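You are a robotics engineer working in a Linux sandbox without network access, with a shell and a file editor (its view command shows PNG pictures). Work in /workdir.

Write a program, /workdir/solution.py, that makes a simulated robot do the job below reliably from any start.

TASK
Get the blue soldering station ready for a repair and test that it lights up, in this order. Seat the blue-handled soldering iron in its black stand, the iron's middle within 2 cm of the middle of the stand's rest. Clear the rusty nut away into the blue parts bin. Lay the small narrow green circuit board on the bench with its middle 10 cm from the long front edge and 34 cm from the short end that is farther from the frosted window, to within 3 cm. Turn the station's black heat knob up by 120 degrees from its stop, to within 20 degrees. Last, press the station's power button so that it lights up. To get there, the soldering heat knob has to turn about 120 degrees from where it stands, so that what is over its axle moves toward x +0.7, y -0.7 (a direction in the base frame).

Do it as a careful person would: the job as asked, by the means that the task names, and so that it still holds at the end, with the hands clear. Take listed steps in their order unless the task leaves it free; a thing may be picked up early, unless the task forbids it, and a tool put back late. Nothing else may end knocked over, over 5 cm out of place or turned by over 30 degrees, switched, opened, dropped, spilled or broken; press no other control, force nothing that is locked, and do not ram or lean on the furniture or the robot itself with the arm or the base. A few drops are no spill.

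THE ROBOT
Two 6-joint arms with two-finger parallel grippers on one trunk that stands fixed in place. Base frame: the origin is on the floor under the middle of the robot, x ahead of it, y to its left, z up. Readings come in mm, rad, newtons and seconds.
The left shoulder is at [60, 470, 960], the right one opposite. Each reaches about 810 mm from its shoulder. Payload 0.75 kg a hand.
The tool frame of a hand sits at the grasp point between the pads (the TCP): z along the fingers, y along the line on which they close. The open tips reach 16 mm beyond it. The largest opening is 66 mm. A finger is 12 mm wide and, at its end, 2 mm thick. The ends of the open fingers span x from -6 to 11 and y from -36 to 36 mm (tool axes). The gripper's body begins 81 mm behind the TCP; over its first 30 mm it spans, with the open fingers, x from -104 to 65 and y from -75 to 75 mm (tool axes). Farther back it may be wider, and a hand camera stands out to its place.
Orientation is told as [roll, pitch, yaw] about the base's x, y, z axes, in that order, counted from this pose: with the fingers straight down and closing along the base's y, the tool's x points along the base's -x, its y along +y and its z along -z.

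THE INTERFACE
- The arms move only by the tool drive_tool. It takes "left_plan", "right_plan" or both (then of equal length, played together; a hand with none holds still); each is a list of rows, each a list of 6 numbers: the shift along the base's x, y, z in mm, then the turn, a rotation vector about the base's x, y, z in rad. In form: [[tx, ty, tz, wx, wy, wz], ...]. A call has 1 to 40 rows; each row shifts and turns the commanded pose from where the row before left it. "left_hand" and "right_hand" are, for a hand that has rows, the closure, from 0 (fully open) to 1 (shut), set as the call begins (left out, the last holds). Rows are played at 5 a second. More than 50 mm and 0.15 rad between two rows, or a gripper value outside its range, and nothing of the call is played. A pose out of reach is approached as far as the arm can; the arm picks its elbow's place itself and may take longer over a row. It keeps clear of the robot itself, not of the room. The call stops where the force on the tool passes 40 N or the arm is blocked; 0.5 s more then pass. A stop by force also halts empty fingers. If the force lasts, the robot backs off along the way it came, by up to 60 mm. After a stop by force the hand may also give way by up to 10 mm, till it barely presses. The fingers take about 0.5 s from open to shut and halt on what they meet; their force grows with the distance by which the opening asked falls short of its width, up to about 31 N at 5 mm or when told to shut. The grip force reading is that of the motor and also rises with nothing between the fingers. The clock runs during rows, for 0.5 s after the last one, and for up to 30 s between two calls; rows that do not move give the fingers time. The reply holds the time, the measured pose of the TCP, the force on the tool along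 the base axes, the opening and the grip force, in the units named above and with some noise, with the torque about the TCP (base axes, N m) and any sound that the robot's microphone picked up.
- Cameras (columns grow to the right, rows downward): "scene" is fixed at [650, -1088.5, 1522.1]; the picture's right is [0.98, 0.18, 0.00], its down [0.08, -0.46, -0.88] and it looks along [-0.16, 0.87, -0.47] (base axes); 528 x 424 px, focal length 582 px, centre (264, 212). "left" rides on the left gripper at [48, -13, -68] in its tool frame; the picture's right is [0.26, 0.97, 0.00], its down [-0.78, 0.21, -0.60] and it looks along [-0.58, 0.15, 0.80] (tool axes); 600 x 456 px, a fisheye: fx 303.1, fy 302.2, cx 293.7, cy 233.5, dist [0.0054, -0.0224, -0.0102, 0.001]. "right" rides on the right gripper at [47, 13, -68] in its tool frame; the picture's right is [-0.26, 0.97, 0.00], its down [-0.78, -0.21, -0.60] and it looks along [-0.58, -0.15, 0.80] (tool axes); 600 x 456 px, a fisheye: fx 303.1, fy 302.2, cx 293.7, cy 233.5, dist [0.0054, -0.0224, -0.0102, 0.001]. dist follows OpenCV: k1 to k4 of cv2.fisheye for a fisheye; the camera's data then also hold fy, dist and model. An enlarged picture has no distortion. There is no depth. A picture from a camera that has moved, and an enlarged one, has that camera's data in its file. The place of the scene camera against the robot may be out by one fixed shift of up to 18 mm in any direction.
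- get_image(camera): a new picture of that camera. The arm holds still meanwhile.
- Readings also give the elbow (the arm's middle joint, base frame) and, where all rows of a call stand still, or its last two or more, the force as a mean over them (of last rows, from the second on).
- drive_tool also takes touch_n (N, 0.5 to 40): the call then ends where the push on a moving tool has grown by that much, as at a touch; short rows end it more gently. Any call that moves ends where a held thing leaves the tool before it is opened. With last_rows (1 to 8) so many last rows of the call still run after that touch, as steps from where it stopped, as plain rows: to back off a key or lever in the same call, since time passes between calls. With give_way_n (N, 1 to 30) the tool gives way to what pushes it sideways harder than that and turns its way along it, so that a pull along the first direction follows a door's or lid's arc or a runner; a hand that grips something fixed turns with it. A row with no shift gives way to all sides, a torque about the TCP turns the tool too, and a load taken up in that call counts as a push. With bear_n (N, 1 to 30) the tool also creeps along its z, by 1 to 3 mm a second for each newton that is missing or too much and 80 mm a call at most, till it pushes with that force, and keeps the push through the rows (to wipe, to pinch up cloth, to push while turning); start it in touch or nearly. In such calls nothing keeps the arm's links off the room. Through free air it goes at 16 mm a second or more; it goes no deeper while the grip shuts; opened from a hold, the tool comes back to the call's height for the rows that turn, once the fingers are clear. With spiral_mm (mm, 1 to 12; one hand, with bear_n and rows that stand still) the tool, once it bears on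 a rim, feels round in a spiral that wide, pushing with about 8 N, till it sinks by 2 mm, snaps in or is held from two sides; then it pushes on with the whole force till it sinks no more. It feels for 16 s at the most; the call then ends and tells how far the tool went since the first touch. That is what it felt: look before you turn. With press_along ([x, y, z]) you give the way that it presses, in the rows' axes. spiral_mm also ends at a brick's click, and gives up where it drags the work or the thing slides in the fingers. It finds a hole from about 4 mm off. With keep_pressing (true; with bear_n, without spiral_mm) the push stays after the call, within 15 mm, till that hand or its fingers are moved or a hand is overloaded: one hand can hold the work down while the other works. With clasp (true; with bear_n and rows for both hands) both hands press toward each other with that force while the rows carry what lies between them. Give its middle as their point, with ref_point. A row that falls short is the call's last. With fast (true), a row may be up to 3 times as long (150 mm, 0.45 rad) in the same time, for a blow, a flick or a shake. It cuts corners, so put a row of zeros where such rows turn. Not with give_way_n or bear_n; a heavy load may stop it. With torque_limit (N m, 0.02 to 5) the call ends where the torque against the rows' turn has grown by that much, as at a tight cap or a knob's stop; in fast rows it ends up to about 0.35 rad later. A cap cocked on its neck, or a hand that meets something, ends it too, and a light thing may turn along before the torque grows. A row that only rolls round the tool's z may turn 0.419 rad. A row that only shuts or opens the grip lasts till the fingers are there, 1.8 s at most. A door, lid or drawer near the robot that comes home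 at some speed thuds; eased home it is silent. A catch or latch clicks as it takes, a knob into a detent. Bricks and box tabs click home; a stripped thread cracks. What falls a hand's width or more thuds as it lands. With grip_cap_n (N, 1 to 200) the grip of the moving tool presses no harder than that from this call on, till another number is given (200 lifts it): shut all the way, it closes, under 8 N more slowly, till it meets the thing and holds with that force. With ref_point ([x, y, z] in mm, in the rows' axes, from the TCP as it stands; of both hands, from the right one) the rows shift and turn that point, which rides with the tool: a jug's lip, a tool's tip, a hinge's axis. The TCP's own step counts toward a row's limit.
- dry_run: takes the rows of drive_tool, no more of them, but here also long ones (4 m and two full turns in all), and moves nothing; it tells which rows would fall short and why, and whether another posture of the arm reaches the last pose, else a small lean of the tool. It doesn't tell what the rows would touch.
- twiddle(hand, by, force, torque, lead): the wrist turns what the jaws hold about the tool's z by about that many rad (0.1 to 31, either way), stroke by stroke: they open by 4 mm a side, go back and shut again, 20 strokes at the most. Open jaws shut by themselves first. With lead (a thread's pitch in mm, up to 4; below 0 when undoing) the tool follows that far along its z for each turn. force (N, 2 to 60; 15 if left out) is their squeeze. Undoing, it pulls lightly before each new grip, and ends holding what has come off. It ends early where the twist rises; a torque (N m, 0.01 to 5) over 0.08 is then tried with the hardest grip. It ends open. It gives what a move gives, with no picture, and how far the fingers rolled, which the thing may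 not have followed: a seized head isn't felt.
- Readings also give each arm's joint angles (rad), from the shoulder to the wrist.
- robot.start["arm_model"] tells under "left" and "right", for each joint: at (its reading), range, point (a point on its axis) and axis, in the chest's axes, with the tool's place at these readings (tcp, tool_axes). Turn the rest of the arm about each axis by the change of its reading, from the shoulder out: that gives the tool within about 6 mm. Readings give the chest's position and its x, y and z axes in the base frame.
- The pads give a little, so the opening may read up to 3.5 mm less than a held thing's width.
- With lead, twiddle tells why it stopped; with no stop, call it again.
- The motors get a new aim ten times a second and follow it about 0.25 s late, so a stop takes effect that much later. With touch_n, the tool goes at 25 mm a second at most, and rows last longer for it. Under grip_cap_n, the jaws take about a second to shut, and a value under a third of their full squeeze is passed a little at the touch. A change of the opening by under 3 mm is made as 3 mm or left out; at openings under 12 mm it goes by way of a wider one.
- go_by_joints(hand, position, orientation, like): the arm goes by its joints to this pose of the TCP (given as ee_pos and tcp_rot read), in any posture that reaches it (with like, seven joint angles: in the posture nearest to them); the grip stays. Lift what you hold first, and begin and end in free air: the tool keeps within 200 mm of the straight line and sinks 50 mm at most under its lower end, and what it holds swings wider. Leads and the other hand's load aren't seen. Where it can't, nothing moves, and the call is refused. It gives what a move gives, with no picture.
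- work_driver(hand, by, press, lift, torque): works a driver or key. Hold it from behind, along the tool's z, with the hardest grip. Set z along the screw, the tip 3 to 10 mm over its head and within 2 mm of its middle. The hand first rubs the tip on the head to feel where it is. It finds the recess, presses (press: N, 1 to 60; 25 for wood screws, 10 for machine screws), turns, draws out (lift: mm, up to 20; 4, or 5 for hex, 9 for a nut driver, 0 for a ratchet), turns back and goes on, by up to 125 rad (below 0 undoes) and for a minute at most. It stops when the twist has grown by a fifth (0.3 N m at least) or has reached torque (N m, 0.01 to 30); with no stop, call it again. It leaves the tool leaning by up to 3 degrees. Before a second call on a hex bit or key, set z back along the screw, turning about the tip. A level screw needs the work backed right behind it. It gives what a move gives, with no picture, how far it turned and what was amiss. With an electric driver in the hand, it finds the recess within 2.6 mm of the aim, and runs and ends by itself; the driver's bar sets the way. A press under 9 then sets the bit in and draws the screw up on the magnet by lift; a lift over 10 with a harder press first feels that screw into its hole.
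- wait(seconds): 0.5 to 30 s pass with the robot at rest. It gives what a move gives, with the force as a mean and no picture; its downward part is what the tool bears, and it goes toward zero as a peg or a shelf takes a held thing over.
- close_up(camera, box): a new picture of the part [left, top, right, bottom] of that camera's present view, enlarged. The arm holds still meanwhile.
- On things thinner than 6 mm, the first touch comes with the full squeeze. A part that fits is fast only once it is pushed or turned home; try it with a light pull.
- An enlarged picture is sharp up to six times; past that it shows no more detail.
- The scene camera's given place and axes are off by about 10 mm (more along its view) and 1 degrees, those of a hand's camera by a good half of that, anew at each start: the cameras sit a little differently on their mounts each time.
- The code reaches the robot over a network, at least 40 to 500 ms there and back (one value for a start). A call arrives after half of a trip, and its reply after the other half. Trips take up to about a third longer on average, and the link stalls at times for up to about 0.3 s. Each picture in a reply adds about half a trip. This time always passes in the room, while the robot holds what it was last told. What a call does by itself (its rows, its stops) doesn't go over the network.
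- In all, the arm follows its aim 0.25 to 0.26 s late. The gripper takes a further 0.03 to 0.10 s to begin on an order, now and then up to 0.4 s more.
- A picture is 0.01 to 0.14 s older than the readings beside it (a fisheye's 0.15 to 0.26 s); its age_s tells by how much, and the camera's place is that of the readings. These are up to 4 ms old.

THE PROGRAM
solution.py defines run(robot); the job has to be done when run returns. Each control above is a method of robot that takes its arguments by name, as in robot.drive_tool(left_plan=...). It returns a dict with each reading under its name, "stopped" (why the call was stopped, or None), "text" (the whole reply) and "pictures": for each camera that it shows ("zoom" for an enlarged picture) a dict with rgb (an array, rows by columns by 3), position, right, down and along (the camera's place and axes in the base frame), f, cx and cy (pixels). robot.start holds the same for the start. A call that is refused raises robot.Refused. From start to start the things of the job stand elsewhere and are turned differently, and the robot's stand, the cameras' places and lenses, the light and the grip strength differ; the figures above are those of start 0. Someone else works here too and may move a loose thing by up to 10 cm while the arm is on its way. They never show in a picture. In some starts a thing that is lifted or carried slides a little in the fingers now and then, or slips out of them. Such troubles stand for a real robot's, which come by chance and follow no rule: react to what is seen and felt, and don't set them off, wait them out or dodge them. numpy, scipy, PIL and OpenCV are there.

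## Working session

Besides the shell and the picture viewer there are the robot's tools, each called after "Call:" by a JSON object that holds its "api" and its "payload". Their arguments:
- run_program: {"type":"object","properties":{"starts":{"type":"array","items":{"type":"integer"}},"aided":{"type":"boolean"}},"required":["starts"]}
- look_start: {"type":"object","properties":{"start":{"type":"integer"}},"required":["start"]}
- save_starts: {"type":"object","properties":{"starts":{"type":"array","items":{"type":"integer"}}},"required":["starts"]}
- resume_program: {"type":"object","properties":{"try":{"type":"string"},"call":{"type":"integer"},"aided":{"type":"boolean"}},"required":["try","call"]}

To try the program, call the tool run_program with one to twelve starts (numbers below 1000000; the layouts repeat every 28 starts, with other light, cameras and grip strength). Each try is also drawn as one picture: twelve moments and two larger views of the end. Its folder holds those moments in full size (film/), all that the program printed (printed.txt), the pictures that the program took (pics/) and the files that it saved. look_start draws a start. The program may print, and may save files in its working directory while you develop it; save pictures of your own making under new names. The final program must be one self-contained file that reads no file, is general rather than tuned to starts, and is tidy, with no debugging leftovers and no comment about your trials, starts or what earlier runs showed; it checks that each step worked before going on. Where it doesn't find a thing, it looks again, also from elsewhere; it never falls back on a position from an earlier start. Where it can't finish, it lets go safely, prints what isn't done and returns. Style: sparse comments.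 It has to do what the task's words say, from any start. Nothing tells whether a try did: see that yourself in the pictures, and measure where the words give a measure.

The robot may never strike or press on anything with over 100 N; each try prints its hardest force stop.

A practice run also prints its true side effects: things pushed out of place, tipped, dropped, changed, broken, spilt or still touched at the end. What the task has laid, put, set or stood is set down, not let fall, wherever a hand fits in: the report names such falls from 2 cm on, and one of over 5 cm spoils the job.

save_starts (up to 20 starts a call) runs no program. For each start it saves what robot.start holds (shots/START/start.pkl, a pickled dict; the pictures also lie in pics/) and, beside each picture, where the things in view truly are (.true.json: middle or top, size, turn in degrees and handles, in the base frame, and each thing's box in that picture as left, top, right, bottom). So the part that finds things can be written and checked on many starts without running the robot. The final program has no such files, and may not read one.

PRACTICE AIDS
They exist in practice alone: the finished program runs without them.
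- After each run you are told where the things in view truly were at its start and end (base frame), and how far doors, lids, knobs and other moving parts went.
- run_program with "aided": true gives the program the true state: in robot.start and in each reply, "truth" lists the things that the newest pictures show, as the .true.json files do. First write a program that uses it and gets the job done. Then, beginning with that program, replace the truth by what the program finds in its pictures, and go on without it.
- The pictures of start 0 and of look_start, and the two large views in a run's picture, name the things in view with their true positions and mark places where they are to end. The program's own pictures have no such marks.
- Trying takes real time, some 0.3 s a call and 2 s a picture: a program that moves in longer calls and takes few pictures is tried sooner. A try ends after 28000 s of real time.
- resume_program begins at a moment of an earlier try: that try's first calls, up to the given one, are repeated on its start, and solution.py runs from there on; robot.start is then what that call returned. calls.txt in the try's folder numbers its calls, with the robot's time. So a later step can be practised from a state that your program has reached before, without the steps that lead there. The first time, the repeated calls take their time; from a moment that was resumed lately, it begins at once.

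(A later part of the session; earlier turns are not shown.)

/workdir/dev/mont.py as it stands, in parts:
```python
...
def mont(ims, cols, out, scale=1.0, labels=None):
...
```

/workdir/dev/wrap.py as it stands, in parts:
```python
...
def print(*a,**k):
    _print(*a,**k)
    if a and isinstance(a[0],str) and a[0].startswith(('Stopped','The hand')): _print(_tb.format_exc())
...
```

Call:
{"api": "run_program", "payload": {"starts": [2060,2061,2062,2063,2064,2065,2066,2067,2068,2069,2070,2071]}}

```text
start 2060: the program ran to its end; ended at 605 s after 246 calls; force stops 0; side effects: none; picture: runs/054_start2060/film.png
truly, at the start (base frame, mm): soldering iron middle [530.0, -343.0, 911.0], turned -45.0 degrees; iron stand top [400.0, -141.0, 931.0], turned 139.0 degrees; rusty nut middle [457.0, -61.0, 906.0], turned 38.0 degrees; salvage bin middle [566.0, 113.0, 962.0], turned 135.0 degrees; green circuit board middle [383.0, -57.0, 903.0], turned 45.0 degrees; soldering heat knob middle [635.0, -109.0, 926.0], turned to 0.0 degrees (shut 0.0, open 240.0); soldering station power button middle [597.0, -62.0, 926.0], slid to -0.0 (shut 0.0, open 2.0); soldering iron stand middle [380.0, -164.0, 924.0], turned 139.0 degrees; soldering iron lead middle [445.0, -162.0, 904.0]
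truly, at the end (base frame, mm): soldering iron middle [393.0, -151.0, 937.0], turned -128.0 degrees; iron stand top [397.0, -144.0, 931.0], turned 140.0 degrees; rusty nut middle [599.0, 86.0, 910.0], turned 103.0 degrees; salvage bin middle [566.0, 113.0, 963.0], turned 135.0 degrees; green circuit board middle [538.0, -257.0, 903.0], turned 31.0 degrees; soldering heat knob middle [635.0, -109.0, 926.0], turned to 115.9 degrees (shut 0.0, open 240.0); soldering iron stand middle [378.0, -167.0, 924.0], turned 140.0 degrees; soldering iron lead middle [452.0, -65.0, 925.0]
truly, parts that move: soldering heat knob turns from 0 (shut) to 240 (open) degrees: 0 at the start, 0 to 115.9 on the way, 115.9 at the end; soldering station power button slides from 0 (shut) to 2 (open) mm: -0 at the start, -0 to 0.9 on the way, -0 at the end

start 2061: the program ran to its end; ended at 697 s after 303 calls; force stops 0; side effects: none; picture: runs/054_start2061/film.png
truly, at the start (base frame, mm): soldering iron middle [482.0, -383.0, 911.0], turned -44.0 degrees; iron stand top [490.0, -150.0, 931.0], turned 102.0 degrees; rusty nut middle [407.0, -13.0, 906.0], turned -51.0 degrees; salvage bin middle [566.0, 42.0, 962.0], turned 135.0 degrees; green circuit board middle [338.0, -132.0, 903.0], turned 45.0 degrees; soldering heat knob middle [635.0, -179.0, 926.0], turned to 0.0 degrees (shut 0.0, open 240.0); soldering station power button middle [597.0, -133.0, 926.0], slid to -0.0 (shut 0.0, open 2.0); soldering iron lead middle [407.0, -139.0, 904.0]; soldering iron stand middle [460.0, -156.0, 924.0], turned 102.0 degrees
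truly, at the end (base frame, mm): soldering iron middle [486.0, -175.0, 938.0], turned -3.0 degrees; iron stand top [475.0, -175.0, 931.0], turned 83.0 degrees; rusty nut middle [605.0, 11.0, 910.0], turned -159.0 degrees; salvage bin middle [566.0, 42.0, 963.0], turned 135.0 degrees; green circuit board middle [536.0, -326.0, 903.0], turned -1.0 degrees; soldering heat knob middle [632.0, -178.0, 926.0], turned to 115.3 degrees (shut 0.0, open 240.0); soldering station power button middle [594.0, -131.0, 926.0], slid to -0.0 (shut 0.0, open 2.0); soldering iron stand middle [446.0, -172.0, 924.0], turned 83.0 degrees; soldering iron lead middle [395.0, -83.0, 908.0]
truly, parts that move: soldering heat knob turns from 0 (shut) to 240 (open) degrees: 0 at the start, 0 to 115.3 on the way, 115.3 at the end; soldering station power button slides from 0 (shut) to 2 (open) mm: -0 at the start, -0 to 1.5 on the way, -0 at the end; left test bench drawer slides from 0 (shut) to 415 (open) mm: 0 at the start, 0 to 0 on the way, 0 at the end

start 2062: the program ran to its end; ended at 575 s after 251 calls; force stops 1, the hardest at 40 N; side effects: none; picture: runs/054_start2062/film.png
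truly, at the start (base frame, mm): soldering iron middle [642.0, -229.0, 911.0], turned -45.0 degrees; iron stand top [459.0, -15.0, 931.0], turned -42.0 degrees; rusty nut middle [434.0, 105.0, 906.0], turned -65.0 degrees; salvage bin middle [636.0, 184.0, 962.0], turned 135.0 degrees; green circuit board middle [348.0, 4.0, 903.0], turned 45.0 degrees; soldering heat knob middle [706.0, -38.0, 926.0], turned to 0.0 degrees (shut 0.0, open 240.0); soldering station power button middle [668.0, 9.0, 926.0], slid to -0.0 (shut 0.0, open 2.0)
truly, at the end (base frame, mm): soldering iron middle [454.0, -22.0, 940.0], turned -129.0 degrees; iron stand top [459.0, -15.0, 931.0], turned -42.0 degrees; rusty nut middle [675.0, 151.0, 910.0], turned -20.0 degrees; salvage bin middle [636.0, 184.0, 963.0], turned 135.0 degrees; green circuit board middle [609.0, -187.0, 903.0], turned 30.0 degrees; soldering heat knob middle [706.0, -40.0, 926.0], turned to 111.6 degrees (shut 0.0, open 240.0); soldering station power button middle [667.0, 7.0, 926.0], slid to -0.0 (shut 0.0, open 2.0)
truly, parts that move: soldering heat knob turns from 0 (shut) to 240 (open) degrees: 0 at the start, 0 to 111.6 on the way, 111.6 at the end; soldering station power button slides from 0 (shut) to 2 (open) mm: -0 at the start, -0 to 1.5 on the way, -0 at the end; left test bench drawer slides from 0 (shut) to 415 (open) mm: 0 at the start, 0 to 0 on the way, 0 at the end

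start 2063: the program ran to its end; ended at 625 s after 253 calls; force stops 0; side effects: none; picture: runs/054_start2063/film.png
truly, at the start (base frame, mm): soldering iron middle [576.0, -301.0, 911.0], turned -44.0 degrees; iron stand top [487.0, -20.0, 931.0], turned -106.0 degrees; rusty nut middle [388.0, 45.0, 906.0], turned 20.0 degrees; salvage bin middle [600.0, 189.0, 962.0], turned 135.0 degrees; green circuit board middle [329.0, -47.0, 903.0], turned 45.0 degrees; soldering heat knob middle [671.0, -73.0, 926.0], turned to 0.0 degrees (shut 0.0, open 240.0); soldering station power button middle [632.0, -27.0, 926.0], slid to -0.0 (shut 0.0, open 2.0)
truly, at the end (base frame, mm): soldering iron middle [493.0, -17.0, 940.0], turned -7.0 degrees; iron stand top [494.0, -21.0, 931.0], turned -105.0 degrees; rusty nut middle [635.0, 158.0, 910.0], turned 43.0 degrees; salvage bin middle [600.0, 189.0, 963.0], turned 135.0 degrees; green circuit board middle [574.0, -223.0, 903.0], turned 30.0 degrees; soldering heat knob middle [671.0, -74.0, 926.0], turned to 117.1 degrees (shut 0.0, open 240.0); soldering station power button middle [632.0, -28.0, 926.0], slid to -0.0 (shut 0.0, open 2.0)
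truly, parts that move: soldering heat knob turns from 0 (shut) to 240 (open) degrees: 0 at the start, 0 to 117.1 on the way, 117.1 at the end; soldering station power button slides from 0 (shut) to 2 (open) mm: -0 at the start, -0 to 0.7 on the way, -0 at the end; left test bench drawer slides from 0 (shut) to 415 (open) mm: 0 at the start, 0 to 0 on the way, 0 at the end

start 2064: the program ran to its end; ended at 522 s after 216 calls; force stops 0; side effects: none; picture: runs/054_start2064/film.png
truly, at the start (base frame, mm): soldering iron middle [509.0, -286.0, 911.0], turned -45.0 degrees; iron stand top [452.0, -35.0, 931.0], turned 135.0 degrees; rusty nut middle [429.0, 44.0, 906.0], turned -124.0 degrees; salvage bin middle [566.0, 113.0, 962.0], turned 135.0 degrees; green circuit board middle [285.0, -60.0, 903.0], turned 45.0 degrees; soldering heat knob middle [635.0, -109.0, 926.0], turned to 0.0 degrees (shut 0.0, open 240.0); soldering station power button middle [597.0, -62.0, 926.0], slid to -0.0 (shut 0.0, open 2.0); soldering iron stand middle [431.0, -57.0, 924.0], turned 135.0 degrees; soldering iron lead middle [473.0, -146.0, 908.0]
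truly, at the end (base frame, mm): soldering iron middle [456.0, -61.0, 938.0], turned -152.0 degrees; iron stand top [463.0, -57.0, 931.0], turned 118.0 degrees; rusty nut middle [600.0, 92.0, 910.0], turned -17.0 degrees; salvage bin middle [563.0, 118.0, 962.0], turned 133.0 degrees; green circuit board middle [537.0, -258.0, 903.0], turned 15.0 degrees; soldering heat knob middle [635.0, -109.0, 926.0], turned to 114.9 degrees (shut 0.0, open 240.0); soldering station power button middle [597.0, -63.0, 926.0], slid to -0.0 (shut 0.0, open 2.0); soldering iron stand middle [436.0, -71.0, 924.0], turned 118.0 degrees; soldering iron lead middle [504.0, -56.0, 945.0]
truly, parts that move: soldering heat knob turns from 0 (shut) to 240 (open) degrees: 0 at the start, 0 to 114.9 on the way, 114.9 at the end; soldering station power button slides from 0 (shut) to 2 (open) mm: -0 at the start, -0 to 1.5 on the way, -0 at the end; left test bench drawer slides from 0 (shut) to 415 (open) mm: 0 at the start, 0 to 0 on the way, 0 at the end

start 2065: the program ran to its end; ended at 605 s after 260 calls; force stops 2, the hardest at 40 N; side effects: none; picture: runs/054_start2065/film.png
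truly, at the start (base frame, mm): soldering iron middle [693.0, -233.0, 911.0], turned -45.0 degrees; iron stand top [480.0, -96.0, 931.0], turned 112.0 degrees; rusty nut middle [379.0, -4.0, 906.0], turned 140.0 degrees; salvage bin middle [566.0, 113.0, 962.0], turned 135.0 degrees; green circuit board middle [326.0, -97.0, 903.0], turned 45.0 degrees; soldering heat knob middle [635.0, -109.0, 926.0], turned to 0.0 degrees (shut 0.0, open 240.0); soldering station power button middle [597.0, -62.0, 926.0], slid to -0.0 (shut 0.0, open 2.0); soldering iron stand middle [453.0, -108.0, 924.0], turned 112.0 degrees; soldering iron lead middle [506.0, -94.0, 911.0]
truly, at the end (base frame, mm): soldering iron middle [477.0, -121.0, 937.0], turned 4.0 degrees; iron stand top [465.0, -124.0, 931.0], turned 93.0 degrees; rusty nut middle [597.0, 79.0, 910.0], turned 161.0 degrees; salvage bin middle [566.0, 113.0, 963.0], turned 135.0 degrees; green circuit board middle [538.0, -259.0, 903.0], turned 60.0 degrees; soldering heat knob middle [634.0, -109.0, 926.0], turned to 116.3 degrees (shut 0.0, open 240.0); soldering station power button middle [596.0, -63.0, 926.0], slid to -0.0 (shut 0.0, open 2.0); soldering iron lead middle [439.0, -128.0, 936.0]; soldering iron stand middle [435.0, -125.0, 924.0], turned 93.0 degrees
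truly, parts that move: soldering heat knob turns from 0 (shut) to 240 (open) degrees: 0 at the start, 0 to 116.3 on the way, 116.3 at the end; soldering station power button slides from 0 (shut) to 2 (open) mm: -0 at the start, -0 to 1.5 on the way, -0 at the end; left test bench drawer slides from 0 (shut) to 415 (open) mm: 0 at the start, 0 to 0 on the way, 0 at the end

start 2066: the program ran to its end; ended at 640 s after 264 calls; force stops 0; side effects: none; picture: runs/054_start2066/film.png
truly, at the start (base frame, mm): soldering iron middle [570.0, -350.0, 911.0], turned -45.0 degrees; iron stand top [434.0, -191.0, 931.0], turned 94.0 degrees; rusty nut middle [373.0, -74.0, 906.0], turned -35.0 degrees; salvage bin middle [537.0, 54.0, 962.0], turned 143.0 degrees; green circuit board middle [287.0, -158.0, 903.0], turned 45.0 degrees; soldering heat knob middle [635.0, -179.0, 926.0], turned to 0.0 degrees (shut 0.0, open 240.0); soldering station power button middle [597.0, -133.0, 926.0], slid to -0.0 (shut 0.0, open 2.0); soldering iron stand middle [404.0, -193.0, 924.0], turned 94.0 degrees; soldering iron lead middle [487.0, -129.0, 960.0]
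truly, at the end (base frame, mm): soldering iron middle [448.0, -189.0, 942.0], turned 1.0 degrees; iron stand top [436.0, -188.0, 931.0], turned 94.0 degrees; rusty nut middle [583.0, 16.0, 915.0], turned -127.0 degrees; salvage bin middle [539.0, 53.0, 963.0], turned 143.0 degrees; green circuit board middle [537.0, -328.0, 903.0], turned 60.0 degrees; soldering heat knob middle [635.0, -179.0, 926.0], turned to 116.8 degrees (shut 0.0, open 240.0); soldering station power button middle [597.0, -133.0, 926.0], slid to -0.0 (shut 0.0, open 2.0); soldering iron stand middle [406.0, -190.0, 924.0], turned 94.0 degrees; soldering iron lead middle [414.0, -108.0, 945.0]
truly, parts that move: soldering heat knob turns from 0 (shut) to 240 (open) degrees: 0 at the start, 0 to 116.8 on the way, 116.8 at the end; soldering station power button slides from 0 (shut) to 2 (open) mm: -0 at the start, -0 to 1.2 on the way, -0 at the end; left test bench drawer slides from 0 (shut) to 415 (open) mm: 0 at the start, 0 to 0 on the way, 0 at the end

start 2067: the program ran to its end; ended at 508 s after 217 calls; force stops 0; side effects: none; picture: runs/054_start2067/film.png
truly, at the start (base frame, mm): soldering iron middle [524.0, -339.0, 911.0], turned -45.0 degrees; iron stand top [378.0, -207.0, 931.0], turned 60.0 degrees; rusty nut middle [374.0, -80.0, 906.0], turned -136.0 degrees; salvage bin middle [495.0, 102.0, 962.0], turned 136.0 degrees; green circuit board middle [418.0, -86.0, 903.0], turned 45.0 degrees; soldering heat knob middle [600.0, -144.0, 926.0], turned to 0.0 degrees (shut 0.0, open 240.0); soldering station power button middle [562.0, -97.0, 926.0], slid to -0.0 (shut 0.0, open 2.0); soldering iron stand middle [352.0, -192.0, 924.0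], turned 60.0 degrees; soldering iron lead middle [461.0, -139.0, 907.0]
truly, at the end (base frame, mm): soldering iron middle [388.0, -214.0, 940.0], turned -34.0 degrees; iron stand top [379.0, -205.0, 931.0], turned 60.0 degrees; rusty nut middle [525.0, 76.0, 910.0], turned -134.0 degrees; salvage bin middle [495.0, 102.0, 963.0], turned 136.0 degrees; green circuit board middle [502.0, -295.0, 903.0], turned 105.0 degrees; soldering heat knob middle [599.0, -144.0, 926.0], turned to 117.2 degrees (shut 0.0, open 240.0); soldering station power button middle [561.0, -97.0, 926.0], slid to -0.0 (shut 0.0, open 2.0); soldering iron stand middle [353.0, -190.0, 924.0], turned 60.0 degrees; soldering iron lead middle [384.0, -92.0, 917.0]
truly, parts that move: soldering heat knob turns from 0 (shut) to 240 (open) degrees: 0 at the start, 0 to 117.2 on the way, 117.2 at the end; soldering station power button slides from 0 (shut) to 2 (open) mm: -0 at the start, -0 to 1.3 on the way, -0 at the end; left test bench drawer slides from 0 (shut) to 415 (open) mm: 0 at the start, 0 to 0 on the way, 0 at the end

start 2068: the program ran to its end; ended at 633 s after 224 calls; force stops 0; side effects: none; picture: runs/054_start2068/film.png
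truly, at the start (base frame, mm): soldering iron middle [558.0, -200.0, 911.0], turned -44.0 degrees; iron stand top [338.0, -164.0, 931.0], turned -126.0 degrees; rusty nut middle [423.0, -30.0, 906.0], turned -12.0 degrees; salvage bin middle [566.0, 113.0, 962.0], turned 135.0 degrees; green circuit board middle [285.0, -55.0, 903.0], turned 45.0 degrees; soldering heat knob middle [635.0, -109.0, 926.0], turned to 0.0 degrees (shut 0.0, open 240.0); soldering station power button middle [597.0, -62.0, 926.0], slid to -0.0 (shut 0.0, open 2.0); soldering iron stand middle [363.0, -182.0, 924.0], turned -126.0 degrees; soldering iron lead middle [485.0, -17.0, 956.0]
truly, at the end (base frame, mm): soldering iron middle [346.0, -170.0, 939.0], turned -37.0 degrees; iron stand top [341.0, -165.0, 931.0], turned -126.0 degrees; rusty nut middle [599.0, 85.0, 910.0], turned -85.0 degrees; salvage bin middle [566.0, 113.0, 963.0], turned 135.0 degrees; green circuit board middle [536.0, -261.0, 903.0], turned 59.0 degrees; soldering heat knob middle [635.0, -109.0, 926.0], turned to 120.6 degrees (shut 0.0, open 240.0); soldering station power button middle [596.0, -62.0, 926.0], slid to -0.0 (shut 0.0, open 2.0); soldering iron stand middle [365.0, -182.0, 924.0], turned -126.0 degrees
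truly, parts that move: soldering heat knob turns from 0 (shut) to 240 (open) degrees: 0 at the start, 0 to 120.7 on the way, 120.6 at the end; soldering station power button slides from 0 (shut) to 2 (open) mm: -0 at the start, -0 to 1 on the way, -0 at the end

start 2069: the program ran to its end; ended at 530 s after 189 calls; force stops 0; side effects: none; picture: runs/054_start2069/film.png
truly, at the start (base frame, mm): soldering iron middle [526.0, -350.0, 911.0], turned -45.0 degrees; iron stand top [402.0, -152.0, 931.0], turned -51.0 degrees; rusty nut middle [421.0, 15.0, 906.0], turned -59.0 degrees; salvage bin middle [564.0, 146.0, 962.0], turned 130.0 degrees; green circuit board middle [352.0, 28.0, 903.0], turned 45.0 degrees; soldering heat knob middle [635.0, -109.0, 926.0], turned to 0.0 degrees (shut 0.0, open 240.0); soldering station power button middle [597.0, -62.0, 926.0], slid to -0.0 (shut 0.0, open 2.0); soldering iron stand middle [426.0, -133.0, 924.0], turned -51.0 degrees; soldering iron lead middle [471.0, -134.0, 903.0]
truly, at the end (base frame, mm): soldering iron middle [394.0, -160.0, 936.0], turned -139.0 degrees; iron stand top [402.0, -152.0, 931.0], turned -51.0 degrees; rusty nut middle [591.0, 113.0, 910.0], turned -82.0 degrees; salvage bin middle [562.0, 145.0, 963.0], turned 130.0 degrees; green circuit board middle [538.0, -258.0, 903.0], turned 1.0 degrees; soldering heat knob middle [635.0, -108.0, 926.0], turned to 117.2 degrees (shut 0.0, open 240.0); soldering station power button middle [596.0, -62.0, 926.0], slid to -0.0 (shut 0.0, open 2.0); soldering iron stand middle [426.0, -133.0, 924.0], turned -51.0 degrees
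truly, parts that move: soldering heat knob turns from 0 (shut) to 240 (open) degrees: 0 at the start, 0 to 117.2 on the way, 117.2 at the end; soldering station power button slides from 0 (shut) to 2 (open) mm: -0 at the start, -0 to 0.9 on the way, -0 at the end; left test bench drawer slides from 0 (shut) to 415 (open) mm: 0 at the start, 0 to 0 on the way, 0 at the end

start 2070: the program ran to its end; ended at 474 s after 197 calls; force stops 0; side effects: none; picture: runs/054_start2070/film.png
truly, at the start (base frame, mm): soldering iron middle [572.0, -284.0, 911.0], turned -44.0 degrees; iron stand top [449.0, -166.0, 931.0], turned -45.0 degrees; rusty nut middle [457.0, -40.0, 906.0], turned -91.0 degrees; salvage bin middle [572.0, 73.0, 962.0], turned -41.0 degrees; green circuit board middle [399.0, -101.0, 903.0], turned 45.0 degrees; soldering heat knob middle [671.0, -144.0, 926.0], turned to 0.0 degrees (shut 0.0, open 240.0); soldering station power button middle [632.0, -98.0, 926.0], slid to -0.0 (shut 0.0, open 2.0); soldering iron lead middle [506.0, -77.0, 955.0]; soldering iron stand middle [470.0, -145.0, 924.0], turned -45.0 degrees
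truly, at the end (base frame, mm): soldering iron middle [443.0, -174.0, 936.0], turned -134.0 degrees; iron stand top [449.0, -166.0, 931.0], turned -45.0 degrees; rusty nut middle [610.0, 46.0, 910.0], turned -154.0 degrees; salvage bin middle [572.0, 73.0, 963.0], turned -41.0 degrees; green circuit board middle [571.0, -293.0, 903.0], turned 15.0 degrees; soldering heat knob middle [671.0, -145.0, 926.0], turned to 121.0 degrees (shut 0.0, open 240.0); soldering station power button middle [632.0, -98.0, 926.0], slid to -0.0 (shut 0.0, open 2.0); soldering iron stand middle [470.0, -145.0, 924.0], turned -45.0 degrees
truly, parts that move: soldering heat knob turns from 0 (shut) to 240 (open) degrees: 0 at the start, 0 to 121 on the way, 121 at the end; soldering station power button slides from 0 (shut) to 2 (open) mm: -0 at the start, -0 to 0.5 on the way, -0 at the end; left test bench drawer slides from 0 (shut) to 415 (open) mm: 0 at the start, 0 to 0 on the way, 0 at the end

start 2071: the program ran to its end; ended at 730 s after 300 calls; force stops 0; side effects: none; picture: runs/054_start2071/film.png
truly, at the start (base frame, mm): soldering iron middle [571.0, -389.0, 911.0], turned -45.0 degrees; iron stand top [388.0, -169.0, 931.0], turned 153.0 degrees; rusty nut middle [460.0, -55.0, 906.0], turned -32.0 degrees; salvage bin middle [566.0, 42.0, 962.0], turned 135.0 degrees; green circuit board middle [310.0, -121.0, 903.0], turned 45.0 degrees; soldering heat knob middle [635.0, -179.0, 926.0], turned to 0.0 degrees (shut 0.0, open 240.0); soldering station power button middle [597.0, -133.0, 926.0], slid to -0.0 (shut 0.0, open 2.0); soldering iron stand middle [374.0, -196.0, 924.0], turned 153.0 degrees; soldering iron lead middle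 [492.0, -231.0, 908.0]
truly, at the end (base frame, mm): soldering iron middle [382.0, -173.0, 936.0], turned -116.0 degrees; iron stand top [386.0, -167.0, 931.0], turned 154.0 degrees; rusty nut middle [597.0, 9.0, 914.0], turned -86.0 degrees; salvage bin middle [566.0, 42.0, 963.0], turned 135.0 degrees; green circuit board middle [536.0, -327.0, 903.0], turned 30.0 degrees; soldering heat knob middle [636.0, -180.0, 926.0], turned to 118.0 degrees (shut 0.0, open 240.0); soldering station power button middle [597.0, -133.0, 926.0], slid to -0.0 (shut 0.0, open 2.0); soldering iron stand middle [373.0, -194.0, 924.0], turned 154.0 degrees; soldering iron lead middle [450.0, -128.0, 943.0]
truly, parts that move: soldering heat knob turns from 0 (shut) to 240 (open) degrees: 0 at the start, 0 to 118 on the way, 118 at the end; soldering station power button slides from 0 (shut) to 2 (open) mm: -0 at the start, -0 to 1.5 on the way, -0 at the end; left test bench drawer slides from 0 (shut) to 415 (open) mm: 0 at the start, 0 to 0 on the way, 0 at the end
```

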